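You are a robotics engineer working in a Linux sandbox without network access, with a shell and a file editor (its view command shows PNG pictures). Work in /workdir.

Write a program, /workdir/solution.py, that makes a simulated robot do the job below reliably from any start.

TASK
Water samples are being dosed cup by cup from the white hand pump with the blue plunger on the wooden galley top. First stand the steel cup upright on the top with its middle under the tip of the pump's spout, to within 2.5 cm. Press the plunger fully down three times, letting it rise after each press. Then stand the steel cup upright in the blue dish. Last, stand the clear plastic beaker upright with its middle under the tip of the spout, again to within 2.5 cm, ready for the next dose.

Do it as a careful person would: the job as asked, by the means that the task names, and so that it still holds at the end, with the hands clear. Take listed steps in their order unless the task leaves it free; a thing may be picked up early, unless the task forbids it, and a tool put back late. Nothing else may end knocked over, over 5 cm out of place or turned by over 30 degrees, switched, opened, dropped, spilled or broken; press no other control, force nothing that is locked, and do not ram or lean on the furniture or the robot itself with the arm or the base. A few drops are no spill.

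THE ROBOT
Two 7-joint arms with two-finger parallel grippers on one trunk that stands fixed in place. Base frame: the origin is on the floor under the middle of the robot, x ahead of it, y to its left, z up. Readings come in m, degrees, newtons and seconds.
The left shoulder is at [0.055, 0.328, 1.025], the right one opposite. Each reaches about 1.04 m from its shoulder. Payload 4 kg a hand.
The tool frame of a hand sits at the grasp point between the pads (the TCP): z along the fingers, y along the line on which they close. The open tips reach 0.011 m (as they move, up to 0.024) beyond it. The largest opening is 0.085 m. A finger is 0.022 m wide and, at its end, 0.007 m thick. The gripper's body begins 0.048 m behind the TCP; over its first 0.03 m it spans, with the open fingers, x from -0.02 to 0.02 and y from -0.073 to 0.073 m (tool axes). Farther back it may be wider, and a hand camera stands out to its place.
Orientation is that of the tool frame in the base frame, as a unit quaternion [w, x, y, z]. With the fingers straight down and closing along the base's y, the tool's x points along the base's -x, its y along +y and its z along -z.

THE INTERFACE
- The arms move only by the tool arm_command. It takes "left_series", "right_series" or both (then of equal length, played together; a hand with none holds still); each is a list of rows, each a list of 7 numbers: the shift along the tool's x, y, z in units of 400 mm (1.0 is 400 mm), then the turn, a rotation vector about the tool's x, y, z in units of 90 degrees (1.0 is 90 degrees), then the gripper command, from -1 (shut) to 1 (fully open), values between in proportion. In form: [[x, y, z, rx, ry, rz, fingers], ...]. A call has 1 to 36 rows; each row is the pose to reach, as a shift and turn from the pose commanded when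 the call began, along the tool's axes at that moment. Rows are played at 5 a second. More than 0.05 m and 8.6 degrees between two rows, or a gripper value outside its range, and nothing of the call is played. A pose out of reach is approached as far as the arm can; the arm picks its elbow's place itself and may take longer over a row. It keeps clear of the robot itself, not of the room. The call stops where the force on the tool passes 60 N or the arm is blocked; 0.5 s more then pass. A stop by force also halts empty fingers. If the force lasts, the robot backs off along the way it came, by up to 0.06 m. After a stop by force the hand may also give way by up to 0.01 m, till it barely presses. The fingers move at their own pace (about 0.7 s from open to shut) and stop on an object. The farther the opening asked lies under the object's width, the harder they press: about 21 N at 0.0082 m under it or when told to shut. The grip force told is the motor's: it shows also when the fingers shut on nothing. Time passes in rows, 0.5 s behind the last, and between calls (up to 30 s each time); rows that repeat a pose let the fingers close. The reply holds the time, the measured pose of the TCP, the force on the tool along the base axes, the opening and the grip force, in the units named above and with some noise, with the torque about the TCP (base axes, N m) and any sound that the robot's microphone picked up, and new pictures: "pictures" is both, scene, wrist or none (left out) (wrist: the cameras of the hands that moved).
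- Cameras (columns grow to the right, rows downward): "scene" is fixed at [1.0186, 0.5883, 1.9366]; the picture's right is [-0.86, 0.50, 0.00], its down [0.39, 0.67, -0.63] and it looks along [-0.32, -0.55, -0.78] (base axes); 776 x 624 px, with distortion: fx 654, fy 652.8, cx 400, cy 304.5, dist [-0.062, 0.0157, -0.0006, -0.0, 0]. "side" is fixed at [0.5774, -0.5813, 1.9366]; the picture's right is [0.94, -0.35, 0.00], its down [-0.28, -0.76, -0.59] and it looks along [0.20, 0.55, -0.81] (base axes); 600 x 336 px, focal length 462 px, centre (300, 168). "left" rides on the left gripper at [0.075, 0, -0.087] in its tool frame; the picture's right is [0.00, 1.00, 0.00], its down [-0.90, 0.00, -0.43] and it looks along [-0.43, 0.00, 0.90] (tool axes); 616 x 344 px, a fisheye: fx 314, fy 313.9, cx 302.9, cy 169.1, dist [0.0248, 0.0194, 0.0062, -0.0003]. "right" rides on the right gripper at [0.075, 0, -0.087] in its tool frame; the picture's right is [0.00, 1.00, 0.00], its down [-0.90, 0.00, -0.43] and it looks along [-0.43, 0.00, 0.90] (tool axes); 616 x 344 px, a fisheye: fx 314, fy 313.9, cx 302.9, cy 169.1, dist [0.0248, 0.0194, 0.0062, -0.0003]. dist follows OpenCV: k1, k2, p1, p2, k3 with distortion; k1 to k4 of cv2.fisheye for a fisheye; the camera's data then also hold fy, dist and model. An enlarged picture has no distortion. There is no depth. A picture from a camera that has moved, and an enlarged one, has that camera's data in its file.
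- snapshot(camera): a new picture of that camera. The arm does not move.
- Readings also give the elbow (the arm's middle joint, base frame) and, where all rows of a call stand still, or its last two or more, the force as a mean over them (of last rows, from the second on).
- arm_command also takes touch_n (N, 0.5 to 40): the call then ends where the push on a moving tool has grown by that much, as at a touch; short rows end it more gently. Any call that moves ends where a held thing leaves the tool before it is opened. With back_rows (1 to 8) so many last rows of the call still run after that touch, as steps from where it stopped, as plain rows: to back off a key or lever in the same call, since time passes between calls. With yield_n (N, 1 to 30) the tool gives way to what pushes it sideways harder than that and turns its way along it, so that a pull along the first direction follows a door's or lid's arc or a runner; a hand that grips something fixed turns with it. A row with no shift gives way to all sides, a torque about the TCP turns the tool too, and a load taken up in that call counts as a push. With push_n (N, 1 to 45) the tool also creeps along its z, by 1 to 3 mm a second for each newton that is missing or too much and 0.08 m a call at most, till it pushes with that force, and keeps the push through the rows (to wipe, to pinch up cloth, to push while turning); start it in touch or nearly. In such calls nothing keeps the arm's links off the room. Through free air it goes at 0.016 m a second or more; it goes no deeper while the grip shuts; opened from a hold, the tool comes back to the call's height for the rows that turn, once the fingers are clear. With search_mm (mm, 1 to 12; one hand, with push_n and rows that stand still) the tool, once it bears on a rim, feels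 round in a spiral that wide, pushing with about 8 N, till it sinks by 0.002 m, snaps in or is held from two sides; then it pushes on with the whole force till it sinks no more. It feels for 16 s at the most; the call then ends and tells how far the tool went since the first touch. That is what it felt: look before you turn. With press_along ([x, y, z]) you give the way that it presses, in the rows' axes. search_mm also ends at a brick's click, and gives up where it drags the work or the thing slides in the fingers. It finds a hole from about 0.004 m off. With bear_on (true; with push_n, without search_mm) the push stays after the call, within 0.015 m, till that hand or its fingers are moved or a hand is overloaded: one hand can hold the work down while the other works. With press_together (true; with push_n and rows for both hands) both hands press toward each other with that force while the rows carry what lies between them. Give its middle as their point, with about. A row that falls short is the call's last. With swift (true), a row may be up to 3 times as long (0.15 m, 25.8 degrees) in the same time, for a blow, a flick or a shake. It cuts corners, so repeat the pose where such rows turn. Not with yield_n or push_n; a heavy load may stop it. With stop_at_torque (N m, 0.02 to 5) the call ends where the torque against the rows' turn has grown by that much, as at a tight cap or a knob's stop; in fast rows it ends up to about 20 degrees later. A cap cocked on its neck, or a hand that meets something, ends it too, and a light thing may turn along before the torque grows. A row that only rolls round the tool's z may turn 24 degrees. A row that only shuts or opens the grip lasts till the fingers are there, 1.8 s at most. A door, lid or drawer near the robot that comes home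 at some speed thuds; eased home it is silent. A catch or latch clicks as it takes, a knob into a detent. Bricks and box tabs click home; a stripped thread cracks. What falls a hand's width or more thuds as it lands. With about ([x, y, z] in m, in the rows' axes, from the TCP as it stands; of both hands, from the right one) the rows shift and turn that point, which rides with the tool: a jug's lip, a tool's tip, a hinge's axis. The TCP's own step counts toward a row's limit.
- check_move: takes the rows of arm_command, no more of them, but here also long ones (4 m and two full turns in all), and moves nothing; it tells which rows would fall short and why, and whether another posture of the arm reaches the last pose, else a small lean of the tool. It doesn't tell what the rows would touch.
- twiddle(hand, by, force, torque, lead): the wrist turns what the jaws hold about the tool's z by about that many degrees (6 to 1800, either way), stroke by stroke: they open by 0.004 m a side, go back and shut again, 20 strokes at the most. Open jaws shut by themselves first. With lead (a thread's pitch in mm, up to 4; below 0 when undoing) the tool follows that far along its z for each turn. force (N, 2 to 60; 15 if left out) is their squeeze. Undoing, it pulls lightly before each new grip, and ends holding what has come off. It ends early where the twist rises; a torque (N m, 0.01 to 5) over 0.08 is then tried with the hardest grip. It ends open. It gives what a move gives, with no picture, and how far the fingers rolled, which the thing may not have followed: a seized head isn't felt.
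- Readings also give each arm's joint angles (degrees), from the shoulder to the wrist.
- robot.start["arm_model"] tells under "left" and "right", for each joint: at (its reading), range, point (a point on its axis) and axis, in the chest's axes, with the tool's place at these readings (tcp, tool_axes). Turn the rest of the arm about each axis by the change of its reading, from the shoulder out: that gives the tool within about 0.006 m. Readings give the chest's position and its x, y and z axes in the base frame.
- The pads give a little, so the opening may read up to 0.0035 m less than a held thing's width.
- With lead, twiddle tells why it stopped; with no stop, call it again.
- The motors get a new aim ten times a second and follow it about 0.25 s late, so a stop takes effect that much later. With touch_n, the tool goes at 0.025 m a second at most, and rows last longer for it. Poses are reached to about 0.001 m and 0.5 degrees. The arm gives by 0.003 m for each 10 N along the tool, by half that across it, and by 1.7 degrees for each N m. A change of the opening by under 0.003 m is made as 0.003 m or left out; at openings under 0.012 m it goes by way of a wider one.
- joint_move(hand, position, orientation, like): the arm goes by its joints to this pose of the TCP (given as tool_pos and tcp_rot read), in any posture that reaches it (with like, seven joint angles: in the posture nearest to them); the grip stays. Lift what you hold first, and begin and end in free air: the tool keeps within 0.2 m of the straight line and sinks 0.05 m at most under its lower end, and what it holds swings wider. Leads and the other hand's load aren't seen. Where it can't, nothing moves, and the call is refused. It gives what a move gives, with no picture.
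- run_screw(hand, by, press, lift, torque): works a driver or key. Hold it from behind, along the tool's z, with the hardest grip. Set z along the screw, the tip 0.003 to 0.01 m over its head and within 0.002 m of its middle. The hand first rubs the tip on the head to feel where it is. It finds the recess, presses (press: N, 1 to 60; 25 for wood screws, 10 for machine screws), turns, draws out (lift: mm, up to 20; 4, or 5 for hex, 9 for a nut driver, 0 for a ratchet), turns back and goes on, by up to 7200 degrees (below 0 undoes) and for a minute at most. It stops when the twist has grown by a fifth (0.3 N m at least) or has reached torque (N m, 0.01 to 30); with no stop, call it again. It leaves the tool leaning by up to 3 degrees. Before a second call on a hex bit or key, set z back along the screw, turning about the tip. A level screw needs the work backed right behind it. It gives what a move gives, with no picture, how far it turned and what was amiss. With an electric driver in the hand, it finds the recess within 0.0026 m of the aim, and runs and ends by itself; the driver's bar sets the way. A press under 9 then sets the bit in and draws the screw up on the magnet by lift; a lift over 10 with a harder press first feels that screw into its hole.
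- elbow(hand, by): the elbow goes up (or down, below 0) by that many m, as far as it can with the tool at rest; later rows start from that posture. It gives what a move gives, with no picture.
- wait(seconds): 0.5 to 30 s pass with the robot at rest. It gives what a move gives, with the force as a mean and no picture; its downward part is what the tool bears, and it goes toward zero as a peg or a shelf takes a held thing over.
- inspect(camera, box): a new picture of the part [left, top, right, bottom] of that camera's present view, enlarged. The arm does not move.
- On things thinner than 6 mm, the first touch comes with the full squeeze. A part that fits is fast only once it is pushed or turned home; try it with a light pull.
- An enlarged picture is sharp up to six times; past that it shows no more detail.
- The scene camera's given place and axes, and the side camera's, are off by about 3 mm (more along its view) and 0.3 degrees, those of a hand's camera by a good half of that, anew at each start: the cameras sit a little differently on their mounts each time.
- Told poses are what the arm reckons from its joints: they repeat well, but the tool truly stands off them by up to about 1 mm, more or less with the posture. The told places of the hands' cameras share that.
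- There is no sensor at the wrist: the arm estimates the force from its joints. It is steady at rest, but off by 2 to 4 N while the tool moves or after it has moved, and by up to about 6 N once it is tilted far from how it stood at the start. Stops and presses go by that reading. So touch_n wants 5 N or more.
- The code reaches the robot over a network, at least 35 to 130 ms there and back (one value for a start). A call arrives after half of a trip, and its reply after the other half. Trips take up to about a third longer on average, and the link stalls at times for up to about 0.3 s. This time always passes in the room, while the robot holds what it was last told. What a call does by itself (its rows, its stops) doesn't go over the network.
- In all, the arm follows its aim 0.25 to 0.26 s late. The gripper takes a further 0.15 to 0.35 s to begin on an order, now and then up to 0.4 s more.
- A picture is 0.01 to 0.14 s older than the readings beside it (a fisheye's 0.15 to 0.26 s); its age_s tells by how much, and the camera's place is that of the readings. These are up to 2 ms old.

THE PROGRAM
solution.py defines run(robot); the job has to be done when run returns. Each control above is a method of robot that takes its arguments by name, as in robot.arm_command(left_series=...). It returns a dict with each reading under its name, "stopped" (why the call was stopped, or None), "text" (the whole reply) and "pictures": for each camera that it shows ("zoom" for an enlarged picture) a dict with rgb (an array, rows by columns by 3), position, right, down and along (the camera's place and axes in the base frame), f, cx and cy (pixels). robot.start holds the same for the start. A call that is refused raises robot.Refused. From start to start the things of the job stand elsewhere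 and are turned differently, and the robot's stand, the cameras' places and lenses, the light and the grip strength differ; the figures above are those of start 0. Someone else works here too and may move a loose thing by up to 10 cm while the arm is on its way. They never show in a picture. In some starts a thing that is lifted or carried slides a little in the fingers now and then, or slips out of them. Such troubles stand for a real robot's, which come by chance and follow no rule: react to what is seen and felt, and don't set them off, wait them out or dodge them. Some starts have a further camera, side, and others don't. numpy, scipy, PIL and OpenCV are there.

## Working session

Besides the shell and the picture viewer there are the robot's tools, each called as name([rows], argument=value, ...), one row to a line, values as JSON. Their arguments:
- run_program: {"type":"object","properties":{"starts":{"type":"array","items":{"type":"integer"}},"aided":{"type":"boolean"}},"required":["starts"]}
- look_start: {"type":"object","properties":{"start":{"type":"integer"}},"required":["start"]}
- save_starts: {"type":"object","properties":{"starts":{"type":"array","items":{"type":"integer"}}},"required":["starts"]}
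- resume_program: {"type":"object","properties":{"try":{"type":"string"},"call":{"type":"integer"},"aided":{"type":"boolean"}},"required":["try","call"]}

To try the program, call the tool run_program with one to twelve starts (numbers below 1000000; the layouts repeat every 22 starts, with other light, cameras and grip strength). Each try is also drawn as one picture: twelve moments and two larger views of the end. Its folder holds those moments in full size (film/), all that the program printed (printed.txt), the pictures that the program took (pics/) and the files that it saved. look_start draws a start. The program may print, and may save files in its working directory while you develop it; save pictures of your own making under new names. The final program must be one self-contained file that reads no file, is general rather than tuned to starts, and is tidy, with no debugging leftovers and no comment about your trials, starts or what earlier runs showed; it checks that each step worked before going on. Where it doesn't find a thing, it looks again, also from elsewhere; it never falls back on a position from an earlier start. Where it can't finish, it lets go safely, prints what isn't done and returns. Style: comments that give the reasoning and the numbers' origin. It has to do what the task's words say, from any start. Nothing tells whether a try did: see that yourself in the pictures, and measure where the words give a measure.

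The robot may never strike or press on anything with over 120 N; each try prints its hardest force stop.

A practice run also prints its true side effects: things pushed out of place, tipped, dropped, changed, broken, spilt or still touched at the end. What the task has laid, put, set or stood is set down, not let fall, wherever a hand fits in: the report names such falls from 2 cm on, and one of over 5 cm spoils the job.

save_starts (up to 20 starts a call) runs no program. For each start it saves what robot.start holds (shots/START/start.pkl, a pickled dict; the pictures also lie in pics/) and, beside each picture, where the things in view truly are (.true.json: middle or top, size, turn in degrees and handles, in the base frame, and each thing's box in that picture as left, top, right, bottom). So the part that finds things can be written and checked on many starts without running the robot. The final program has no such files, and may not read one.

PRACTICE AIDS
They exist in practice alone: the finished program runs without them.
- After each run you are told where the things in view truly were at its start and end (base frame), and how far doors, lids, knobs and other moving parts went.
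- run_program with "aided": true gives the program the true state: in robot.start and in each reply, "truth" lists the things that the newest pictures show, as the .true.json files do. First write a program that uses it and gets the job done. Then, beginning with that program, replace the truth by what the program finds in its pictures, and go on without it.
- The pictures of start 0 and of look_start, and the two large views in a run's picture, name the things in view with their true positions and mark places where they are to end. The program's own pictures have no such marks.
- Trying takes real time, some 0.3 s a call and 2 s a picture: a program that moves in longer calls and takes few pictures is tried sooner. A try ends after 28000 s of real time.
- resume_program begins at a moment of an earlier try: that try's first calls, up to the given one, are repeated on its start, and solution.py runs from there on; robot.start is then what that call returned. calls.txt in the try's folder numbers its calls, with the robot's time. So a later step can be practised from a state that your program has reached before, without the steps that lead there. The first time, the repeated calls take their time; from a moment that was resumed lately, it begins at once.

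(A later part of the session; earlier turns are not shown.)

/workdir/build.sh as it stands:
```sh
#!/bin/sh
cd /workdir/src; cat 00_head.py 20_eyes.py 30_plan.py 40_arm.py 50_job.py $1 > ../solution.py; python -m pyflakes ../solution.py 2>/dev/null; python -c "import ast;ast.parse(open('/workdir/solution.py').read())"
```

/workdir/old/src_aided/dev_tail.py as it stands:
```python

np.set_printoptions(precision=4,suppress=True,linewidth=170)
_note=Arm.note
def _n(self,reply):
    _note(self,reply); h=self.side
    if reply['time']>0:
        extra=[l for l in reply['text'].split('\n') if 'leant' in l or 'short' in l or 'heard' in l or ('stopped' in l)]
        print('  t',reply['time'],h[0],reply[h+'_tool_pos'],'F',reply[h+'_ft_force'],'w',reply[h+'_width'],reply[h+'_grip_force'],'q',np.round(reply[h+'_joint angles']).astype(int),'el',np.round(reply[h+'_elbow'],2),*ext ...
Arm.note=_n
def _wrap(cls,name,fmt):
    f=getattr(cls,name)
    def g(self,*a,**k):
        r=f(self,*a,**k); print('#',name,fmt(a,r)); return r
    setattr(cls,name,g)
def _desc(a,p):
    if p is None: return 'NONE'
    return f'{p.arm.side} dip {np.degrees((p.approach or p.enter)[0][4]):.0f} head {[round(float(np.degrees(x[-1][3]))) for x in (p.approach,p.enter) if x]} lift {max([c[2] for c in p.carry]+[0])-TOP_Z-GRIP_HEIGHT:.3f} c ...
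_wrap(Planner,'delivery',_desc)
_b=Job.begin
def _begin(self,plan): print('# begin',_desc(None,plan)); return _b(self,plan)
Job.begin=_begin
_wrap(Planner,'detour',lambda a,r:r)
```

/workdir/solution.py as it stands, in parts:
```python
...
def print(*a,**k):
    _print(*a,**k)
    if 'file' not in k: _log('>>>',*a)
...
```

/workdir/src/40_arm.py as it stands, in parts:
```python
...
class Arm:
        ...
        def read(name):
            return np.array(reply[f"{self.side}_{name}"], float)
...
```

```bash
cd /workdir && cat src/30_plan.py
```

```text
# ------------------------------------------------------------------------------------ planning

# The pads, 0.025 high when dipped, cover the rim of either vessel. Squeezed on its sloping wall, a
# slipping vessel would be shot forward; held by the rim, it hangs upright and can only sink.
GRIP_HEIGHT = 0.072
NEAR = 0.065           # so far back along the fingers, the open tips are clear of a vessel
HOVER_BACK, HOVER_Z = 0.13, 1.16       # over the plunger's height, with the target in view
# A vessel travels low: the spout's tip is 0.028 over the cup's rim, and should it slip, the top
# catches it between the fingers. It goes round things, and up only to cross the dish's wall,
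# which it clears by 0.018 so that a small slide does no harm.
LIFTS = np.array([0.012, 0.053])
ENTRY = 0.165          # the way over the dish: half its diagonal, the cup's radius and a gap
PRESS_CLEAR = 0.015    # the fingertips' gap over the raised plunger
DIPS = np.radians([30, 42, 20])        # usual; steep, over a neighbour; flat, for a long reach
MARGIN = 0.007         # the least gap that a plan may leave; things are known to about 0.003
OVERHANG = 0.085       # what stands beside the galley isn't mapped: keep within this of its ends
FOLDED, STRETCHED = 0.27, 0.727        # shoulder to wrist, with the elbow at 139 and 17 degrees
WRIST_BACK = 0.31      # from the TCP to the wrist joint

# The open hand as balls (x, y, z, radius) in the tool frame: fingers, knuckles and palm on both
# sides, the housing up to the wrist, and the camera with its mount.
HAND = np.array(
    [[0, s * y, z, r] for s in (-1, 1) for y, z, r in (
        (0.046, 0.004, 0.012), (0.052, -0.020, 0.014), (0.058, -0.042, 0.017),
        (0.053, -0.065, 0.022), (0.020, -0.068, 0.022), (0.030, -0.095, 0.035))]
    + [[0, 0, -z, 0.046] for z in (0.12, 0.16, 0.20, 0.25, 0.31)]
    + [[0.075, 0, -0.105, 0.03], [0.06, 0.025, -0.165, 0.03], [0.06, -0.025, -0.165, 0.03]])
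LINK_R = 0.05


def tool_axes(stances):
    """The tool's axes as columns: z along the heading and dipped, x (the camera's side) up."""
    heading, dip = stances[..., 3], stances[..., 4:5]
    ahead = np.concatenate([unit(heading), np.zeros_like(dip)], -1)
    z = ahead * np.cos(dip) - np.sin(dip) * [0, 0, 1]
    x = ahead * np.sin(dip) + np.cos(dip) * [0, 0, 1]
    return np.stack([x, np.cross(z, x), z], -1)


def shifted(stance, ahead=0.0, up=0.0):
    return stance + np.r_[ahead * unit(stance[3]), up, 0, 0]


def grip_stance(spot, floor, heading, dip):
    return np.r_[spot[:2], floor + GRIP_HEIGHT, heading, dip]


def held_pose(stance):
    """The pose of a vessel that sits in the hand as it should."""
    return shifted(stance, up=-GRIP_HEIGHT - TOP_Z)[:3]


def standing(stance):
    """The stance at which the held vessel would stand on the top, straight below."""
    return shifted(stance, up=-held_pose(stance)[2])


def near_stance(stance):
    return shifted(stance, -NEAR * np.cos(stance[4]), NEAR * np.sin(stance[4]))


def hover_stance(stance):
    return shifted(stance, -HOVER_BACK, HOVER_Z - stance[2])


def press_stance(pump, heading, dip):
    """The stance at which the lower edge of the shut fingertips touches the cap's middle."""
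    stance = np.r_[pump[:2], CAP_Z, heading, dip]
    edge = tool_axes(stance) @ [-0.011, 0, 0.024]      # half a finger's width; the shut tips' reach
    return stance - np.r_[edge, 0, 0]


def densify(stances, step=0.015):
    """Stances along the straight lines between the given ones; 4 degrees count as 0.015 m."""
    path = [stances[0]]
    for goal in stances[1:]:
        change = goal - path[-1]
        change[3] = wrap(change[3])
        count = max(1, int(np.ceil(max(length(change[:3]), 0.215 * abs(change[3:]).max()) / step)))
        path.extend(path[-1] + np.outer(np.arange(1, count + 1) / count, change))


def hand_balls(tcp, axes):
    return tcp[..., None, :] + HAND[:, :3] @ np.swapaxes(axes, -1, -2)


def segment_distance(points, a, b):
    along = np.clip((points - a) @ (b - a) / ((b - a) @ (b - a)), 0, 1)
    return length(points - a - along[..., None] * (b - a))


def prism_distance(points, beside, top):
    """Distance to an upright solid, from the distance beside its outline and its top's height."""
    above = points[..., 2] - top
    outside = np.hypot(np.maximum(beside, 0), np.maximum(above, 0))
    return outside + np.minimum(np.maximum(beside, above), 0)


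def thing_distance(points, thing, pose):
    if thing == DISH:
        return prism_distance(points, (abs(to_local(points, pose)) - DISH_HALF).max(-1), DISH_Z)
    radial = apart(points, pose)
    if thing != PUMP:
        return prism_distance(points, radial - thing.rim, TOP_Z + DISH_FLOOR + thing.height)
    tube = np.c_[pose[:2] + np.outer(SPOUT[:, 0], unit(pose[2])), SPOUT[:, 1]]
    plate = (abs(to_local(points, pose)) - PLATE_HALF).max(-1)
    return np.min([prism_distance(points, radial - CAP_R, CAP_Z),
                   prism_distance(points, plate, PLATE_Z + 0.005),       # with its bolt heads
                   *(segment_distance(points, a, b) - SPOUT_R for a, b in zip(tube, tube[1:]))], 0)


class Chain:
    """One arm's kinematics, from the model that the robot gives; works on batches of postures."""

    def __init__(self, start, side):
        model = start["arm_model"][side]
        chest, origin = np.array(start["chest axes"]), np.array(start["chest position"])
        self.at, self.limits = np.radians(model["at"]), np.radians(model["range"])
        self.points = np.array(model["point"]) @ chest + origin
        self.axes = np.array(model["axis"]) @ chest
        self.axes /= length(self.axes)[:, None]
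        self.tcp = np.array(model["tcp"]) @ chest + origin
        self.tool = (np.array(model["tool_axes"]) @ chest).T
        self.shoulder = np.r_[self.points[0, :2], self.points[1, 2]]
        self.skew = np.cross(np.eye(3), self.axes[:, None])

    def forward(self, postures):
        """TCP, tool axes, and each joint's point and axis."""
        angle = (postures - self.at)[..., None, None]
        turns = np.eye(3) + np.sin(angle) * self.skew + (1 - np.cos(angle)) * self.skew @ self.skew
        frame, shift = np.tile(np.eye(3), (len(postures), 1, 1)), np.zeros((len(postures), 3))
        points, axes = [], []
        for joint in range(7):
            points.append(frame @ self.points[joint] + shift)
            axes.append(frame @ self.axes[joint])
            frame = frame @ turns[:, joint]
            shift = points[-1] - frame @ self.points[joint]
        return frame @ self.tcp + shift, frame @ self.tool, np.stack(points, 1), np.stack(axes, 1)

    def solve(self, postures, stance, rounds):
        """Least-motion steps to a stance: in slow rows the arm picks its posture the same way."""
        wanted = tool_axes(stance)
        for _ in range(rounds):
            tcp, tool, points, axes = self.forward(postures)
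            twist = 0.5 * np.cross(tool, wanted, axis=-2).sum(-1)
            error = np.c_[stance[:3] - tcp, WRIST_BACK * twist]
            jacobian = np.concatenate([np.cross(axes, tcp[:, None] - points), WRIST_BACK * axes], 2)
            square = np.swapaxes(jacobian, 1, 2) @ jacobian + 1e-5 * np.eye(6)
            step = (jacobian @ np.linalg.solve(square, error[..., None]))[..., 0]
            postures = postures + step / np.maximum(1, abs(step).max(1, keepdims=True) / 0.3)
        return postures, length(error) + length(tool[..., 0] - wanted[:, 0]) * 0.02

    def postures_at(self, stance):
        """Elbow-up postures for a stance, with the elbow swung and the wrist bent either way."""
        wrist = stance[:3] - WRIST_BACK * tool_axes(stance)[:, 2]
        sign = np.sign(self.axes[0, 2])
        base = sign * bearing(wrist - self.shoulder)
        seeds = [[base + 0.6 * sign * swing, 0.45, swing, 1.6, roll, bend, -roll]
                 for swing in (-1.2, -0.6, 0, 0.6, 1.2) for roll in (-0.8, 0.8)
                 for bend in (-0.6, 0.6)]
        postures, error = self.solve(np.array(seeds), stance, 25)
        return postures[error < 1e-3]

    def track(self, postures, path):
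        """The postures along a path, for each first one, and the worst miss of each."""
        trail, worst = [], 0
        for stance in path:
            postures, error = self.solve(postures, stance, 3)
            trail.append(postures)
            worst = np.maximum(worst, error)
        return np.stack(trail, 1), worst

    def balls(self, postures):
        """Balls along the upper arm and the forearm, then those of the hand, and their radii."""
        tcp, tool, points, _ = self.forward(postures)
        links = [points[:, a] + share * (points[:, b] - points[:, a])
                 for a, b in ((1, 3), (3, 5)) for share in (0.4, 0.7, 1.0)]
        return (np.concatenate([np.stack(links, 1), hand_balls(tcp, tool)], 1),
                np.r_[[LINK_R] * len(links), HAND[:, 3]])


@dataclass
class Goal:
    """Where a vessel is to stand: under the spout (PUMP), in the DISH, or at a spot of the TOP."""
    kind: str
    spot: np.ndarray = None

    def place(self, places):
        if self.kind == TOP:
            return self.spot
        return spout_tip(places[PUMP]) if self.kind == PUMP else places[DISH][:2]

    def floor(self):
        return TOP_Z + DISH_FLOOR * (self.kind == DISH)


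@dataclass
class Plan:
    """A way for one arm: its first posture, and the stances of its empty and its loaded hand."""
    arm: "Arm"
    posture: np.ndarray
    approach: list
    carry: list
    cost: float


def shortlist(options, most=60):
    return sorted(options, key=lambda option: option[0])[:most]


class Planner:
    """Chooses arm, posture, headings and route for things at the given places."""

    def __init__(self, arms, places):
        self.arms, self.places = arms, places

    def gaps(self, arm, points, skip=()):
        """Distances to the things, the top, the bounds beside it, the mast and the other arm."""
        gaps = [thing_distance(points, thing, pose) for thing, pose in self.places.items()
                if thing != TOP and thing not in skip]
        # The robot's mast stands between the shoulders; its parts get a berth of 0.04.
        gaps.append(length(points[..., :2]) - 0.08)
        for other in self.arms:
            if other is not arm:
                centres, radii = other.idle_balls()
                gaps.append((length(points[..., None, :] - centres) - radii).min(-1) - 0.04)
        if TOP not in skip:
            gaps += [points[..., 2] - TOP_Z, self.inside(points)]
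        return np.min(gaps, 0)

    def inside(self, points):
        return TOP_HALF[0] + OVERHANG - abs(to_local(points, self.places[TOP])[..., 0])

    def hand_gaps(self, arm, path, skip):
        """The hand's gap at each stance of a path; below zero also where that is out of reach."""
        axes = tool_axes(path)
        reach = length(path[:, :3] - WRIST_BACK * axes[..., 2] - arm.chain.shoulder)
        gaps = (self.gaps(arm, hand_balls(path[:, :3], axes), skip) - HAND[:, 3]).min(1)
        return np.where((reach < FOLDED) | (reach > STRETCHED), -1, gaps)

    def hand_gap(self, arm, stances, skip):
        return self.hand_gaps(arm, densify(stances), skip).min()

    def load_gaps(self, arm, path, vessel):
        """The gap of the hand and the vessel that it holds, at each stance of a path."""
        skin = np.concatenate([ring(path, np.interp(share, [0, 1], [vessel.foot, vessel.rim]),
                                    path[:, 2:3] + share * vessel.height - GRIP_HEIGHT, CIRCLE[::2])
                               for share in (0, 0.3, 1)], 1)
        gaps = [thing_distance(skin, thing, pose).min(1) for thing, pose in self.places.items()
                if thing not in (TOP, vessel)]
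        return np.min([self.hand_gaps(arm, path, [vessel]), *gaps], 0)

    def reluctance(self, arm):
        """The arm nearer to the pump does everything that it can do well."""
        centre = self.places.get(PUMP, self.places[TOP])
        nearest = min(self.arms, key=lambda other: apart(other.chain.shoulder, centre))
        return 0.0 if arm is nearest else 2.5

    def headings(self, arm, spot):
        """Headings to try; they cost more off the line from the shoulder, and where one failed."""
        offs = np.radians(np.arange(-90, 91, 10))
        headings = bearing(spot[:2] - arm.chain.shoulder[:2]) + offs
        failures = sum(abs(wrap(headings - plan.approach[0][3])) < 0.2 for plan in arm.failed)
        return list(zip(headings, 0.5 * offs ** 2 + failures))

    @staticmethod
    def tightness(gap):
        """Cost of a gap: none from 0.03 m on, as much as a heading 115 degrees off at MARGIN."""
        return 2.0 * (np.maximum(0.03 - gap, 0) / (0.03 - MARGIN)) ** 2

    def picks(self, arm, vessel, dip):
        """Ways to take a vessel, as (cost, the stances hover, near and grip)."""
        pose = self.places[vessel]
        for heading, cost in self.headings(arm, pose):
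            grip = grip_stance(pose, TOP_Z + pose[2], heading, dip)
            approach = [hover_stance(grip), near_stance(grip), grip]
            gap = self.hand_gap(arm, approach, [vessel])
            if gap >= MARGIN:
                yield cost + self.tightness(gap), approach

    def drops(self, arm, vessel, dip, goal, margin=MARGIN):
        """Ways to set a vessel down and leave it, as (cost, the stance at which it stands)."""
        centre = goal.place(self.places)
        # The dish is 0.042 wider than the cup: 0.012 of that may be spent on a long reach.
        for short, (heading, cost) in itertools.product(
                (0, 0.012) if goal.kind == DISH else (0,), self.headings(arm, centre)):
            stand = shifted(grip_stance(centre, goal.floor(), heading, dip), -short)
            above = shifted(stand, up=LIFTS[int(goal.kind == DISH)])
            gap = self.hand_gap(arm, [stand, near_stance(stand), hover_stance(stand)], [vessel])
            if min(gap, self.load_gaps(arm, above[None], vessel)[0]) >= margin:
                yield cost + self.tightness(gap) + 80 * short, stand

    def route(self, arm, vessel, start, stand):
        """The best way for a held vessel, straight or by one bend, and its cost."""
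        best, change = (None, np.inf), stand - start
        change[3] = wrap(change[3])
        across = np.r_[unit(bearing(change) + np.pi / 2), 0, 0, 0]
        bends = [start + share * change + side * bend * across for bend in (0.06, 0.12, 0.2)
                 for side in (-1, 1) for share in (0.5, 0.15, 0.85)]
        bends = [bend for bend in bends if within(bend, self.places[TOP], TOP_HALF - 0.05)]
        for middle in [start + change / 2, *bends]:
            cost = 2 * (apart(start, middle) + apart(middle, stand))
            if cost < best[1]:
                stances, extra = self.profile(arm, vessel, start, middle, stand)
                best = min(best, (stances, cost + extra), key=lambda way: way[1])
        return best

    def profile(self, arm, vessel, start, middle, stand):
        """The stances along a line, lifted only into or out of the dish, and their cost."""
        path = densify([start, middle, stand])
        levels = np.repeat(path[None], len(LIFTS), 0)
        levels[..., 2] = TOP_Z + GRIP_HEIGHT + LIFTS[:, None]
        gaps = self.load_gaps(arm, levels.reshape(-1, 5), vessel).reshape(len(LIFTS), -1)
        # A tight start or end is no fault of the route; away from them it keeps a wider gap.
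        clear = gaps >= np.clip(0.3 * np.minimum(apart(path, start), apart(path, stand)), 0.002, 0.011)
        needed, steps = clear.argmax(0), np.arange(len(path) - 1)
        level = np.maximum(needed[:-1], needed[1:])
        strides = apart(path[1:], path[:-1])
        hops = np.count_nonzero(np.diff(level)) > 1 or strides @ level > ENTRY
        if hops or not (clear[level, steps] & clear[level, steps + 1]).all():
            return None, np.inf
        stances = [levels[level[0], 0]]
        for step in steps[1:]:
            if level[step] != level[step - 1] or apart(path[step], middle) < 1e-6:
                stances += [levels[index, step] for index in dict.fromkeys(level[step - 1:step + 1])]
        # Each 0.1 m that it's carried high costs 1, and as much if it only just clears something.
        cost = strides @ (10 * level + 7 * self.tightness(gaps[level, steps]))
        return stances + [levels[level[-1], -1], stand], cost

    def strain(self, arm, postures, stances):
        """For each first posture, the cost of the arm's motion; infinite where it won't do."""
        trail, miss = arm.chain.track(postures, densify(stances))
        flat = trail.reshape(-1, 7)
        balls = arm.chain.balls(flat)[0][:, :6]
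        gap = (self.gaps(arm, balls) - LINK_R).reshape(len(trail), -1).min(1)
        sag = (arm.chain.shoulder[2] - balls[:, 2, 2]).reshape(len(trail), -1).max(1)
        room = np.minimum(trail - arm.chain.limits[:, 0], arm.chain.limits[:, 1] - trail)
        room[..., 3] *= 2          # the elbow's angle is fixed by the reach and doesn't drift
        steps = abs(np.diff(trail, axis=1)).max(2)
        # Near a straight wrist the joints race and the arm swings its elbow in its own way.
        straight = abs(trail[..., 5]).min(1)
        good = ((miss < 0.002) & (gap > MARGIN) & (sag < -0.05) & (steps.max(1) < 0.25)
                & (room.min((1, 2)) > np.radians(8)) & (straight > np.radians(7)))
        cost = (0.15 * steps.sum(1) + 3 * np.maximum(0.35 - straight, 0)
                + 20 * np.maximum(0.06 - gap, 0) + np.maximum(0.5 - room.min((1, 2)), 0))
        return np.where(good, cost, np.inf)

    def swing(self, arm, posture):
        """The postures by which the arm gets to another through free air, or None."""
        now = arm.posture
        raised = (now + posture) / 2 - [0, 0.15, 0, 0.15, 0, 0, 0]
        for middle in ((now + posture) / 2, raised):
            line = np.vstack([np.linspace(now, middle, 15), np.linspace(middle, posture, 15)])
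            balls, radii = arm.chain.balls(line)
            gaps = np.minimum(self.gaps(arm, balls, [TOP]), balls[..., 2] - TOP_Z - 0.05) - radii
            # A part that is closer at either end, or out of bounds, may be about as much between.
            if all((room >= np.minimum(room[[0, -1]].min(0) - slack, enough)).all()
                   for room, slack, enough in ((gaps, 0.005, 0.02),
                                               (self.inside(balls) - radii, 0.015, 0))):
                return [middle, posture]
        return None

    def best_posture(self, arm, stances):
        """The cheapest posture to begin these stances in that the arm can get to, and its cost."""
        postures = arm.chain.postures_at(stances[0])
        if len(postures):
            costs = self.strain(arm, postures, stances) + 0.1 * abs(postures - arm.posture).max(1)
            costs += sum(abs(postures - plan.posture).max(1) < 0.4 for plan in arm.failed)
            for index in np.argsort(costs):
                if np.isfinite(costs[index]) and self.swing(arm, postures[index]):
                    return postures[index], costs[index]
        return None, np.inf

    def transfer(self, vessel, goal, wanted=5):
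        """The best of the first few workable plans to take a vessel to a goal, or None."""
        options = []
        for arm, (rank, dip) in itertools.product(self.arms, enumerate(DIPS)):
            picks = list(self.picks(arm, vessel, dip))
            drops = list(self.drops(arm, vessel, dip, goal)) if picks else []
            extra = 0.5 * (rank > 0) + self.reluctance(arm)
            options += [(pick[0] + drop[0] + extra, arm, pick, drop)
                        for pick in picks for drop in drops]
        plans = []
        for cost, arm, (_, approach), (_, stand) in shortlist(options):
            carry, effort = self.route(arm, vessel, approach[-1], stand)
            if carry:
                away = [near_stance(stand), hover_stance(stand)]
                posture, strain = self.best_posture(arm, approach + carry + away)
                if posture is not None:
                    plans.append(Plan(arm, posture, approach, carry, cost + effort + strain))
            if len(plans) == wanted:
                break
        return min(plans, key=lambda plan: plan.cost, default=None)

    def delivery(self, arm, vessel, goal):
        """The stances to a goal for a held vessel, or None. Half the margin will do by now, so
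        that a plan isn't lost to a millimetre's change in what is seen."""
        now = arm.stance
        options = [(cost + 0.3 * abs(wrap(stand[3] - now[3])), stand)
                   for cost, stand in self.drops(arm, vessel, now[4], goal, MARGIN / 2)]
        ways = []
        for cost, stand in shortlist(options):
            carry, effort = self.route(arm, vessel, now, stand)
            if carry:
                away = [near_stance(stand), hover_stance(stand)]
                strain = self.strain(arm, arm.posture[None], [now] + carry + away)[0]
                ways += [(cost + effort + strain, carry)] * int(np.isfinite(strain))
            if len(ways) == 3:
                break
        return shortlist(ways)[0][1] if ways else None

    def room_below(self, arm, vessel):
        """The gap that is left if the held vessel is set down where it is, and the hand leaves."""
        stand = standing(arm.stance)
        return min(self.load_gaps(arm, stand[None], vessel)[0],
                   self.hand_gap(arm, [stand, near_stance(stand), hover_stance(stand)], [vessel]))

    def way_up(self, arm):
        """A stance over everything for the empty hand: backward, unless there's more room else."""
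        now = arm.stance
        ends = [shifted(now, -back, HOVER_Z - now[2]) for back in (0.074, 0.04, 0, 0.12)]
        return max(ends, key=lambda end: self.hand_gaps(arm, densify([now, end]), []).clip(
            max=MARGIN).sum())

    def pressing(self):
        """A plan whose stances are: watching cup and plunger, over the cap, and at full depth."""
        pump, plans = self.places[PUMP], []
        for arm, dip in itertools.product(self.arms, DIPS):
            for heading, cost in self.headings(arm, pump)[5:-5]:
                over = shifted(press_stance(pump, heading, dip), up=PRESS_CLEAR)
                deep = shifted(over, up=-PRESS_CLEAR - STROKE)
                watch = shifted(over, -0.2, HOVER_Z - over[2])
                if self.hand_gap(arm, [watch, over, deep], [PUMP]) >= MARGIN:
                    cost += abs(dip - DIPS[0]) + self.reluctance(arm)
                    plans.append((cost, arm, [watch, over, deep]))
        for cost, arm, stances in shortlist(plans):
            posture, _ = self.best_posture(arm, stances + stances[1::-1])
            if posture is not None:
                return Plan(arm, posture, stances, [], cost)
        return None

    def lookouts(self, thing):
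        """Plans for looking from well above: at where a thing was, then at each third of the top."""
        spots = list(to_base(np.array([[0, 0], [-0.25, 0], [0.25, 0]]), self.places[TOP][None])[0])
        spots = [self.places[thing]] + spots if thing in self.places else spots
        for off, spot in itertools.product((0, -0.6, 0.6), spots):
            for arm in sorted(self.arms, key=self.reluctance):
                heading = bearing(spot[:2] - arm.chain.shoulder[:2]) + off
                stance = shifted(np.r_[spot[:2], HOVER_Z + 0.04, heading, DIPS[1]], -0.1)
                if self.hand_gap(arm, [stance], []) >= MARGIN:
                    posture, cost = self.best_posture(arm, [stance, stance])
                    if posture is not None:
                        yield Plan(arm, posture, [stance], [], cost)
                        break

    def free_spots(self, vessel):
        """Spots of the top with room for a hand all round, the nearest to the vessel first."""
        top = self.places[TOP]
        spots = to_base(grid(np.arange(-0.3, 0.31, 0.05), (-0.15, -0.05, 0.05, 0.15)), top[None])[0]
        points = lifted(spots, TOP_Z)
        room = np.min([thing_distance(points, thing, pose) for thing, pose in self.places.items()
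                       if thing not in (TOP, vessel)]
                      + [apart(spots, spout_tip(self.places[PUMP])) - 0.1], 0)
        spots = spots[room > 0.09]
        return spots[np.argsort(apart(spots, self.places[vessel]))]

    def detour(self, vessel, goal):
        """Where no plan leads to the goal: a vessel to move first, and the free spot for it.

        The other vessel is moved if it is what's in the way. Otherwise this one is set down on
        the way, to be taken again at another angle or by the other arm.
        """
        other = BEAKER if vessel == CUP else CUP
        cleared = {thing: pose for thing, pose in self.places.items() if thing != other}
        in_the_way = other in self.places and Planner(self.arms, cleared).transfer(vessel, goal, 1)
        for mover in [other, vessel] if in_the_way else [vessel, other]:
            if mover not in self.places or (mover == CUP and vessel == BEAKER):
                continue           # the dosed cup stays in its dish
            for spot in self.free_spots(mover)[:16]:
                after = Planner(self.arms, {**self.places, mover: np.r_[spot, 0]})
                if after.transfer(vessel, goal, 1) and self.transfer(mover, Goal(TOP, spot), 1):
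                    return mover, Goal(TOP, spot)
        return None
```

```bash
cd /workdir && cat src/40_arm.py src/50_job.py
```

```text
# -------------------------------------------------------------------------------------- moving

OPEN = 0.085           # the fingers' largest opening


class Arm:
    """One arm of the robot, moved by stances and postures."""

    def __init__(self, robot, side):
        self.robot, self.side = robot, side
        self.chain = Chain(robot.start, side)
        self.opening = OPEN                # as last asked of the fingers
        self.note(robot.start)
        self.settle_aim()
        self.trail = [self.posture]        # its idle posture, and those in free air since then
        self.failed = []                   # plans that went wrong in the present step

    def note(self, reply):
        def read(name):
            return np.array(reply[f"{self.side}_{name}"], float)
        self.pose = read("tool_pos"), Rotation.from_quat(np.roll(read("tcp_rot"), -1)).as_matrix()
        self.posture = np.radians(read("joint angles"))
        self.force, self.width, self.squeeze = map(read, ("ft_force", "width", "grip_force"))
        self.stopped, self.heard = reply["stopped"], str(reply.get("heard", ""))

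    def idle_balls(self):
        centres, radii = self.chain.balls(self.trail[0][None])
        return centres[0], radii

    def settle_aim(self):
        """Go on from where the tool really is, so that small misses don't add up."""
        position, axes = self.aim = self.pose
        self.stance = np.r_[position, bearing(axes[:, 1]) + np.pi / 2,
                            np.arctan2(-axes[2, 2], axes[2, 0])]

    def swing(self, postures):
        """Go by the joints, in pieces of 40 degrees at most, so as to keep to the checked line."""
        for posture in postures:
            start = self.posture
            count = int(np.ceil(abs(posture - start).max() / np.radians(40) - 0.01))
            for piece in np.linspace(start, posture, count + 1)[1:]:
                tcp, tool, _, _ = self.chain.forward(piece[None])
                self.note(self.robot.joint_move(
                    hand=self.side, position=tcp[0].tolist(), like=np.degrees(piece).tolist(),
                    orientation=np.roll(Rotation.from_matrix(tool[0]).as_quat(), 1).tolist()))
                self.settle_aim()
                if self.stopped:
                    raise Upset(self.stopped)

    def play(self, stances, **options):
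        """One call with these stances as its rows; they count from the pose last commanded."""
        position, axes = self.aim
        wanted = tool_axes(stances)
        rows = np.c_[(stances[:, :3] - position) @ axes / 0.4,
                     Rotation.from_matrix(axes.T @ wanted).as_rotvec() / (np.pi / 2),
                     np.full(len(stances), 2 * self.opening / OPEN - 1)]
        self.note(self.robot.arm_command(**{f"{self.side}_series": rows.tolist()}, **options))
        self.aim, self.stance = (stances[-1, :3], wanted[-1]), stances[-1]
        if self.stopped:
            self.settle_aim()

    def move(self, stances, speed=0.15):
        """Straight moves that each start and end gently, with no joint over 35 degrees a second."""
        rows, posture, start = [], self.posture, self.stance
        for goal in stances:
            path = densify([start, goal], 0.01)
            trail = self.chain.track(posture[None], path)[0][0]
            # Rows come five a second; 0.215 m weighs a turn against a shift as densify does.
            effort = np.max([length(np.diff(path[:, :3], axis=0)) / (speed / 5),
                             0.215 * abs(np.diff(path[:, 3:], axis=0)).max(1) / (speed / 5),
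                             abs(np.diff(trail, axis=0)).max(1) / np.radians(7)], 0) + 1e-6
            count = int(np.ceil(effort.sum() * np.pi / 2))
            eased = effort.sum() * (1 - np.cos(np.linspace(0, np.pi, count + 1)[1:])) / 2
            rows += zip(*(np.interp(eased, np.r_[0, effort.cumsum()], part) for part in path.T))
            posture, start = trail[-1], path[-1]
        for chunk in np.array_split(np.array(rows), -(-len(rows) // 36)):
            self.play(chunk)
            if self.stopped:
                raise Upset(self.stopped)
        miss = length(self.pose[0] - self.aim[0])
        self.settle_aim()
        if miss > 0.01:
            raise Upset("the arm fell short")

    def feel(self, goal):
        """Go straight to a stance at 0.015 m a second, or to a touch of 6 N: the force reading
        can be 4 N off. Tells whether the hand was stopped."""
        self.play(densify([self.stance, goal], 0.003)[1:37], touch_n=6)
        return bool(self.stopped)

    def set_opening(self, opening):
        if opening != self.opening:
            self.opening = opening
            self.play(np.array([self.stance] * 3))

    def grasp(self, vessel):
        """Shut, and tell whether it's on a vessel's rim; the pads may give by 0.0035 m.

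        Then ask for just 0.004 m less. That presses as hard, but the fingers don't snap shut
        over a vessel that slips out.
        """
        self.set_opening(0)
        on_rim = -0.005 < self.width - 2 * vessel.rim < 0.002
        self.set_opening(self.width - 0.004 if on_rim else OPEN)
        return on_rim

    def grips(self):
        """A grip presses with about 20 N; fingers that have got to their opening, with none."""
        return self.opening < OPEN and self.squeeze > 5

    def wait(self, seconds):
        self.note(self.robot.wait(seconds=seconds))


# ------------------------------------------------------------------------------------- the job

PRESSES = 3
ATTEMPTS = 45          # an undisturbed job takes 5 to 8; the rest are for slips and moved things
REGRIPS = 6            # after so many, a vessel that has slid a little is carried on as it is
PLACED = 0.012         # of the 0.025 m that's allowed under the spout; the rest is for the eyes
LEG = 0.1              # a vessel is carried so far between two looks,
CARRY_SPEED = 0.06     # and so slowly (m/s) that the dose lies still and a slip doesn't tip it
UNDER_SPOUT, IN_DISH = Goal(PUMP), Goal(DISH)


def cut_into_legs(stances):
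    """A way in legs that each end after 0.04 m or more, as lists of stances."""
    legs, path = [[]], densify(stances, LEG)
    last = path[0]
    for stance in path[1:]:
        legs[-1].append(stance)
        if length(stance[:3] - last[:3]) > 0.04:
            legs.append([])
            last = stance
    return [leg for leg in legs if leg]


class Job:
    """The task as a loop: clear the hand, look, and do the first step that's still undone."""

    def __init__(self, robot):
        self.robot = robot
        self.arms = [Arm(robot, side) for side in ("right", "left")]
        self.eyes = Eyes(robot, self.arms)
        self.places = self.eyes.places
        self.planner = Planner(self.arms, self.places)
        self.arm = self.plan = None        # the arm that is out over the top, and its plan
        self.low = False                   # whether its hand is down among the things
        self.held = None                   # the vessel between its fingers
        self.unsure = set()                # things that have to be seen before going on
        self.slipped = set()               # vessels that have fallen and not been set down since
        self.presses = self.regrips = self.misses = 0

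    def steps_left(self):
        """What is still to do, in the task's order, in words and as something to call."""
        dosing = self.presses < PRESSES
        steps = [(dosing and not self.stands(CUP, UNDER_SPOUT), "stand the cup under the spout",
                  lambda: self.bring(CUP, UNDER_SPOUT)),
                 (dosing, f"press the plunger ({self.presses} of {PRESSES} done)", self.dose),
                 (dosing or not self.stands(CUP, IN_DISH), "stand the cup in the dish",
                  lambda: self.bring(CUP, IN_DISH)),
                 (dosing or not self.stands(BEAKER, UNDER_SPOUT),
                  "stand the beaker under the spout", lambda: self.bring(BEAKER, UNDER_SPOUT))]
        return [step[1:] for step in steps if step[0]]

    def stands(self, vessel, goal):
        """Whether a vessel has been seen standing at a goal since it was last set down."""
        if {vessel, goal.kind} - set(self.places) or vessel in self.unsure | self.slipped:
            return False
        if goal.kind == DISH:              # a cup that is farther out leans on the wall
            return within(self.places[vessel], self.places[DISH], DISH_HALF - vessel.foot)
        return apart(self.places[vessel], goal.place(self.places)) < PLACED

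    def run(self):
        self.survey()
        for _ in range(ATTEMPTS):
            try:
                self.clear_hand()
                if self.unsure:
                    self.seek(min(self.unsure, key=THINGS.index))
                elif self.steps_left():
                    self.steps_left()[0][1]()
                else:
                    return
            except Moved:
                pass
            except (Upset, self.robot.Refused) as upset:
                print(f"Planning anew: {upset}.")
                if self.plan:
                    self.plan.arm.failed.append(self.plan)
        raise GiveUp("too much has gone wrong")

    # Looking

    def survey(self):
        """Find the top and its things. Raised hands see more of it, and hide other parts."""
        pictures = self.robot.start["pictures"]
        for _ in range(3):
            self.eyes.survey(pictures)
            if TOP in self.places:
                self.unsure = set(THINGS) - set(self.places)
                return
            for arm in self.arms:
                arm.move([shifted(arm.stance, up=0.07)])
                arm.trail = [arm.posture]
            pictures = {name: self.eyes.picture(name) for name in pictures}
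        raise GiveUp(f"the {TOP} is nowhere to be seen")

    def look(self, wide=True):
        seen = self.eyes.look(self.arm, self.held, wide)
        self.unsure -= set(seen)
        return seen

    def seek(self, thing):
        """Look for a thing from one place after another, till the hand's own camera sees it."""
        for plan in self.planner.lookouts(thing):
            self.begin(plan)
            if plan.arm.side in self.look().get(thing, ()):
                return
        raise GiveUp(f"the {thing} is nowhere to be seen standing")

    # Getting a hand to its work and away again

    def begin(self, plan):
        """Bring an arm to the start of a plan, once the other one is out of the way."""
        if self.arm not in (None, plan.arm):
            self.retire(self.arm)
        arm = self.arm = plan.arm
        self.plan = plan
        if abs(plan.posture - arm.posture).max() > 0.1:
            arm.trail.append(arm.posture)
            arm.swing(self.planner.swing(arm, plan.posture))
            arm.trail.append(arm.posture)
        arm.move(plan.approach[:1])

    def retire(self, arm):
        """Take an arm back to its idle posture, by as few stations of its trail as will do."""
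        for _ in range(len(arm.trail)):
            ways = [self.planner.swing(arm, posture) for posture in arm.trail]
            if not any(ways):
                break
            earliest = next(index for index, way in enumerate(ways) if way)
            arm.swing(ways[earliest])
            del arm.trail[earliest + 1:]
            if earliest == 0:
                return
        raise GiveUp(f"the {arm.side} arm has no clear way back")

    def clear_hand(self):
        """Put down what is still held, take the hand up out of the way, and look from there."""
        if self.held:
            self.arm.wait(1.5)             # should it have slipped, it comes to rest meanwhile
            if self.arm.grips():
                self.put_aside()
            elif self.arm.opening < OPEN:
                self.slipped.add(self.held)
            self.let_go()
        if self.low:
            self.arm.set_opening(OPEN)
            self.arm.move([self.planner.way_up(self.arm)])
            self.low = False
            self.look()

    def let_go(self):
        """Open and back off. The vessel has to be seen again, and so has the cup."""
        arm, vessel = self.arm, self.held
        arm.set_opening(OPEN)
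        spot = held_pose(arm.stance)[:2]
        self.eyes.expect(vessel, lifted(spot, floor_at(spot, self.places)))
        self.held = None
        self.unsure.add(vessel)
        arm.move([near_stance(arm.stance)], 0.06)
        self.look(wide=False)
        self.unsure |= {vessel, CUP}

    # Moving a vessel

    def bring(self, vessel, goal):
        plan = self.planner.transfer(vessel, goal)
        if plan is None:
            detour = self.planner.detour(vessel, goal)
            if detour is None:
                raise GiveUp(f"there is no clear way to take the {vessel} to the {goal.kind}")
            vessel, goal = detour
            plan = self.planner.transfer(vessel, goal)
        self.take(vessel, plan)
        self.deliver(vessel, goal)
        self.arm.failed.clear()

    def take(self, vessel, plan):
        """Close in by stages, aiming anew at each, since the vessel may be moved meanwhile."""
        arm, planned = plan.arm, plan.approach[-1]
        self.begin(plan)
        grip = self.aim_at(vessel, planned)
        self.low = True
        arm.move([0.3 * hover_stance(grip) + 0.7 * near_stance(grip)])     # still over its rim
        arm.move([near_stance(self.aim_at(vessel, planned))], 0.08)
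        grip = self.aim_at(vessel, planned)
        self.held = vessel
        arm.move([near_stance(grip), grip], 0.05)
        if not arm.grasp(vessel):
            # Lying down, the beaker can have much the same outline; the fingers tell.
            self.misses += vessel in self.slipped
            raise (GiveUp if self.misses > 1 else Upset)(f"the {vessel} doesn't stand where it's seen")
        self.eyes.note_grip(arm, vessel)

    def aim_at(self, vessel, planned):
        """The stance to grip a vessel where it's now seen, as long as the plan holds for that."""
        self.eyes.expect(vessel, self.places[vessel])
        if vessel not in self.look(wide=not self.low):
            self.unsure.add(vessel)
            raise Upset(f"the {vessel} isn't to be seen from here")
        pose = self.places[vessel]
        grip = grip_stance(pose, TOP_Z + pose[2], *planned[3:])
        gap = self.planner.hand_gap(self.arm, [self.arm.stance, near_stance(grip), grip], [vessel])
        if apart(grip, planned) > 0.015 or gap < MARGIN / 2:
            raise Moved
        return grip

    def deliver(self, vessel, goal):
        """Carry the held vessel leg by leg, watching the way and the grip, and set it down."""
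        arm, known = self.arm, None
        for _ in range(ATTEMPTS):
            if not known or any(change(thing, self.places[thing], known[thing]) > MARGIN
                                for thing in THINGS if thing != vessel):
                way = self.planner.delivery(arm, vessel, goal)
                if way is None:
                    raise Upset(f"there is no clear way on for the {vessel}")
                known, legs = dict(self.places), cut_into_legs([arm.stance] + way[:-1])
            if not legs:
                break
            arm.move(legs.pop(0), CARRY_SPEED)
            self.look()
            arm.wait(0.5)                  # for a new reading of the grip: the look took time
            if not arm.grips():
                raise Upset(f"the {vessel} has slipped out")
            if legs and self.regrips < REGRIPS and self.eyes.has_slid(arm, vessel) \
                    and self.planner.room_below(arm, vessel) > 2 * MARGIN:
                self.regrips += 1
                raise Upset(f"the {vessel} has slid in the fingers")
        # Lowered from over the dish, it would meet the wall 0.031 m early; a slide is less.
        if self.lower(way[-1]) > 0.027:
            arm.move(way[-2:-1], CARRY_SPEED)
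            raise Upset(f"the {vessel} came down on something")
        self.let_go()

    def put_aside(self):
        """Lower the held vessel where it is or, with no room there, on the nearest free spot."""
        arm, vessel = self.arm, self.held
        if self.planner.room_below(arm, vessel) < 0:
            ways = (self.planner.delivery(arm, vessel, Goal(TOP, spot))
                    for spot in self.planner.free_spots(vessel)[:12])
            way = next(filter(None, ways), None)
            if way:
                arm.move(way[:-1], CARRY_SPEED)
        self.lower(standing(arm.stance))

    def lower(self, stand):
        """Lower the held vessel by feel till it stands; returns how much too early that was.

        An early touch counts once it's felt again at the same height: the vessel then hangs low.
        """
        arm = self.arm
        for _ in range(4):
            before = arm.stance[2]
            touched = arm.feel(shifted(stand, up=-0.012))
            if not arm.grips():
                raise Upset(f"the {self.held} has slipped out")
            if not touched or arm.stance[2] < stand[2] + 0.004 or arm.stance[2] > before - 0.002:
                break
        self.slipped.discard(self.held)
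        return arm.stance[2] - stand[2]

    # Pumping

    def dose(self):
        """Press the plunger, as often as is left, while the cup is seen under the spout."""
        plan = self.planner.pressing()
        if plan is None:
            raise GiveUp(f"there is no clear way to the {CAP}")
        arm, watch = plan.arm, plan.approach[0]
        self.begin(plan)
        self.watch_pump()
        while self.presses < PRESSES and self.stands(CUP, UNDER_SPOUT):
            over = shifted(press_stance(self.places[PUMP], *watch[3:]), up=PRESS_CLEAR)
            arm.set_opening(0)
            self.low = True
            arm.move([over])
            self.look()
            if self.stands(CUP, UNDER_SPOUT):
                self.press(over)
            arm.move([watch])
            self.low = False
            arm.set_opening(OPEN)          # shut, the fingers hide the cup from the hand's camera
            self.watch_pump()
        arm.failed.clear()

    def watch_pump(self):
        """See the cup, and wait for the plunger to have risen."""
        for _ in range(5):
            self.unsure.add(CUP)
            if CUP not in self.look():
                raise Upset(f"the {CUP} isn't to be seen from here")
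            if not self.eyes.plunger_is_down(self.arm):
                return
            self.arm.wait(2)
        raise GiveUp(f"the {CAP} doesn't rise")

    def press(self, over):
        """One full stroke: to the pump's click, or to its depth against the spring's force.

        That force is some 20 N, under which the outstretched arm gives by about 0.024 m.
        """
        arm, rest = self.arm, self.arm.force[2]
        bottom = shifted(over, up=-PRESS_CLEAR - STROKE)
        for give in (0.024, 0.032, 0.04):
            aim = shifted(bottom, up=-give)
            arm.play(np.vstack([densify([arm.stance, aim], 0.008)[1:], [aim] * 3]))
            push = arm.force[2] - rest
            down = "click" in arm.heard or (push > 10 and arm.pose[0][2] < bottom[2] + 0.001)
            if down or arm.stopped or not 10 < push < 40:
                break
        self.presses += down
        arm.move([over], 0.08)
        if not down:
            raise Upset(f"the {CAP} didn't go fully down")


def run(robot):
    job = Job(robot)
    try:
        job.run()
    except Exception as reason:            # whatever it was, nothing may stay in the hand
        print(f"Stopping: {reason}.")
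        for _ in range(3):                 # once the hand is clear, this does nothing
            with contextlib.suppress(Upset, robot.Refused):
                job.clear_hand()
    undone = [words for words, _ in job.steps_left()]
    print(f"Not done: {'; '.join(undone)}." if undone else
          "Done: the dosed cup stands in the dish and the beaker under the spout.")
```

```bash
cd /workdir && cat src/dev_tail.py; ls; ls tries 2>/dev/null | tail -20
```

```text
# ---- development logging
import pickle, traceback
np.set_printoptions(precision=4,suppress=True,linewidth=200)
_LOG=open('log.txt','w'); _T={}; _S={'t':0,'n':0}
_NAMES={CUP:'steel cup',BEAKER:'mixing beaker',DISH:'weighing dish',PUMP:'galley pump plunger'}
def _log(*a): print(*a,file=_LOG,flush=True)
_print=print
def print(*a,**k):
    _print(*a,**k)
    if 'file' not in k: _log('>>>',*a)
_note=Arm.note
def _n(self,reply):
    _note(self,reply); h=self.side; _S['t']=reply['time']
    for t in reply.get('truth') or []: _T[t['name']]=dict(t,t=reply['time'])
Arm.note=_n
def _pic(self,name):
    reply=self.robot.snapshot(camera=name)
    for t in reply.get('truth') or []: _T[t['name']]=dict(t,t=_S['t'])
    self.latest[name]=reply['pictures'][name]; return self.latest[name]
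Eyes.picture=_pic
def _after(cls,name,fmt):
    f=getattr(cls,name)
    def g(self,*a,**k):
        try: r=f(self,*a,**k)
        except Exception as e: _log(f'{_S["t"]:6.1f}',name,'RAISES',repr(e)); raise
        m=fmt(self,a,r)
        if m: _log(f'{_S["t"]:6.1f}',name,m)
        return r
    setattr(cls,name,g)
def _st(s): return f'[{s[0]:.4f} {s[1]:.4f} {s[2]:.4f} h{np.degrees(s[3]):.0f} d{np.degrees(s[4]):.1f}]'
def _arm(a): return f'{a.side[0]} {_st(a.stance)} miss {length(a.pose[0]-a.aim[0])*1000:.1f} F {a.force} w {a.width:.4f} g {a.squeeze:.0f} q {np.degrees(a.posture).round().astype(int)} {a.heard} {(a.stopped or "")[:90]}'
_after(Arm,'play',lambda s,a,r:f'{len(a[0])} '+_arm(s))
_after(Arm,'swing',lambda s,a,r:_arm(s))
def _tr(th):
    t=_T.get(_NAMES[th]); return t
_F={}
_after(Eyes,'update',lambda s,a,r:_F.update({a[0]:a[1]}))
def _look(s,a,r):
    o=[]; arm_=a[0]
    for th in THINGS:
        if th not in s.places: continue
        f=th in r and _F[th]; t=_tr(th); e=''
        if t: e=f' e{apart(np.array(t["centre"]),s.places[th])*1000:.0f}'+(f' tilt{t["tilt"]}' if t.get('tilt') else '')+(f' dz{(t["centre"][2]-th.height/2-arm_.stance[2]+GRIP_HEIGHT)*1000:.0f}' if th==a[1] else '')+('' if t['t']==_S['t'] else '?')
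        o.append(f'{str(th)[-4:]} {s.places[th][0]:.3f},{s.places[th][1]:.3f} '+('held' if th==a[1] else f'{f.view.name[:2]}{f.evidence:.2f}' if f else '-')+e)
    arm=a[0]; _S['n']+=1
    pickle.dump(dict(pics={k:s.latest[k] for k in [arm.side]+s.fixed*bool(a[2])},truth=[t for t in _T.values() if t['t']==_S['t']],stance=arm.stance,pose=arm.pose,side=arm.side,held=a[1] and a[1].name,width=arm.width,posture=arm.posture,places={str(k):v for k,v in s.places.items()},in_hand=s.in_hand),open(f'look{_S["n"]:03d}.pkl','wb'))
    return f'#{_S["n"]} '+' | '.join(o)
_after(Eyes,'look',_look)
_after(Eyes,'survey',lambda s,a,r:{str(k):v for k,v in s.places.items()})
_after(Eyes,'has_slid',lambda s,a,r:r and 'SLID')
_after(Eyes,'note_grip',lambda s,a,r:str(s.in_hand))
_after(Eyes,'plunger_is_down',lambda s,a,r:r and 'DOWN')
_after(Planner,'delivery',lambda s,a,r:' '.join(map(_st,r)) if r else 'NONE')
_after(Planner,'detour',lambda s,a,r:str(r))
_after(Job,'lower',lambda s,a,r:f'early {r*1000:.1f}')
_after(Job,'aim_at',lambda s,a,r:_st(r))
_b=Job.begin
def _begin(self,p): _log('== begin',p.arm.side,*map(_st,p.approach),'carry',*map(_st,p.carry),f'cost {p.cost:.2f} q',np.degrees(p.posture).round()); return _b(self,p)
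Job.begin=_begin
_run=run
def run(robot):
    try: _run(robot)
    except Exception: print(traceback.format_exc()[-700:])
    print('robot time',_S['t'],'looks',_S['n'])
build.sh
cam.py
crops.py
data.py
exp_head.py
kin.py
mkexp.py
mkexp2.py
mkexp3.py
mkset.py
mont.py
old
pics
runs
set.pkl
shots
solution.py
solution_aided.py
src
start0
summ.py
t1.py
t10.py
t11.py
t12.py
t2.py
t3.py
t4.py
t5.py
t6.py
t7.py
t8.py
t9.py
t_del.py
t_ev.py
t_ev2.py
t_false.py
t_looks.py
t_off.py
t_replay.py
t_retire.py
t_sat.py
t_set.py
t_survey.py
tplan.py
tplan_rand.py
tsee.py
v
var
```

```bash
cd /workdir && cp -r src old/src_028 && ./build.sh && awk 'length>100 {print FILENAME": "FNR": "length": "$0}' src/00_head.py src/20_eyes.py src/30_plan.py src/40_arm.py src/50_job.py; python - <<'E'
import ast,re,collections
s=open('/workdir/solution.py').read()
t=ast.parse(s)
names=[]
for n in ast.walk(t):
    if isinstance(n,(ast.FunctionDef,ast.ClassDef)): names.append(n.name)
for n in t.body:
    if isinstance(n,ast.Assign):
        for x in ast.walk(n.targets[0]):
            if isinstance(x,ast.Name): names.append(x.id)
use=collections.Counter()
for n in ast.walk(t):
    if isinstance(n,ast.Name) and isinstance(n.ctx,ast.Load): use[n.id]+=1
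    if isinstance(n,ast.Attribute) and isinstance(n.ctx,ast.Load): use[n.attr]+=1
print([n for n in names if not use[n]])
attrs={n.attr for n in ast.walk(t) if isinstance(n,ast.Attribute) and isinstance(n.ctx,ast.Store)}
print([a for a in attrs if not use[a]])
E
python -m pyflakes solution.py; grep -n -i -E "start [0-9]|trial|tries|earlier run|debug|observed|showed" solution.py; wc solution.py
```

```text
src/20_eyes.py: 202: 103:     knuckle = [(inner + 0.019, -0.022), (0.076, -0.045), (inner, -0.03), (0.02, -0.07), (0.076, -0.07)]
src/20_eyes.py: 203: 102:     return [position + np.array([[x, side * y, z] for y, z in part for x in (-0.012, 0.013)]) @ axes.T
src/20_eyes.py: 227: 101:     """For each pose, the mean evidence of edges within some slack, and the share that's in sight."""
src/20_eyes.py: 288: 101:         poses = grid(np.arange(0.2, 1.1, 0.03), np.arange(-1, 1, 0.03), np.radians(range(0, 180, 6)))
src/20_eyes.py: 369: 105:             borne = [max(map(rating, candidates(views, thing, {TOP: top}, 2))) for thing in (PUMP, DISH)]
src/30_plan.py: 318: 103:         clear = gaps >= np.clip(0.3 * np.minimum(apart(path, start), apart(path, stand)), 0.002, 0.011)
src/30_plan.py: 328: 101:                 stances += [levels[index, step] for index in dict.fromkeys(level[step - 1:step + 1])]
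src/30_plan.py: 446: 101:         """Plans for looking from well above: at where a thing was, then at each third of the top."""
src/50_job.py: 192: 103:             raise (GiveUp if self.misses > 1 else Upset)(f"the {vessel} doesn't stand where it's seen")
['__str__', '__init__', '__init__', '__init__', '__init__', '__init__', '__init__']
[]
 1519  8966 73165 solution.py
python3.13: No module named pyflakes
```

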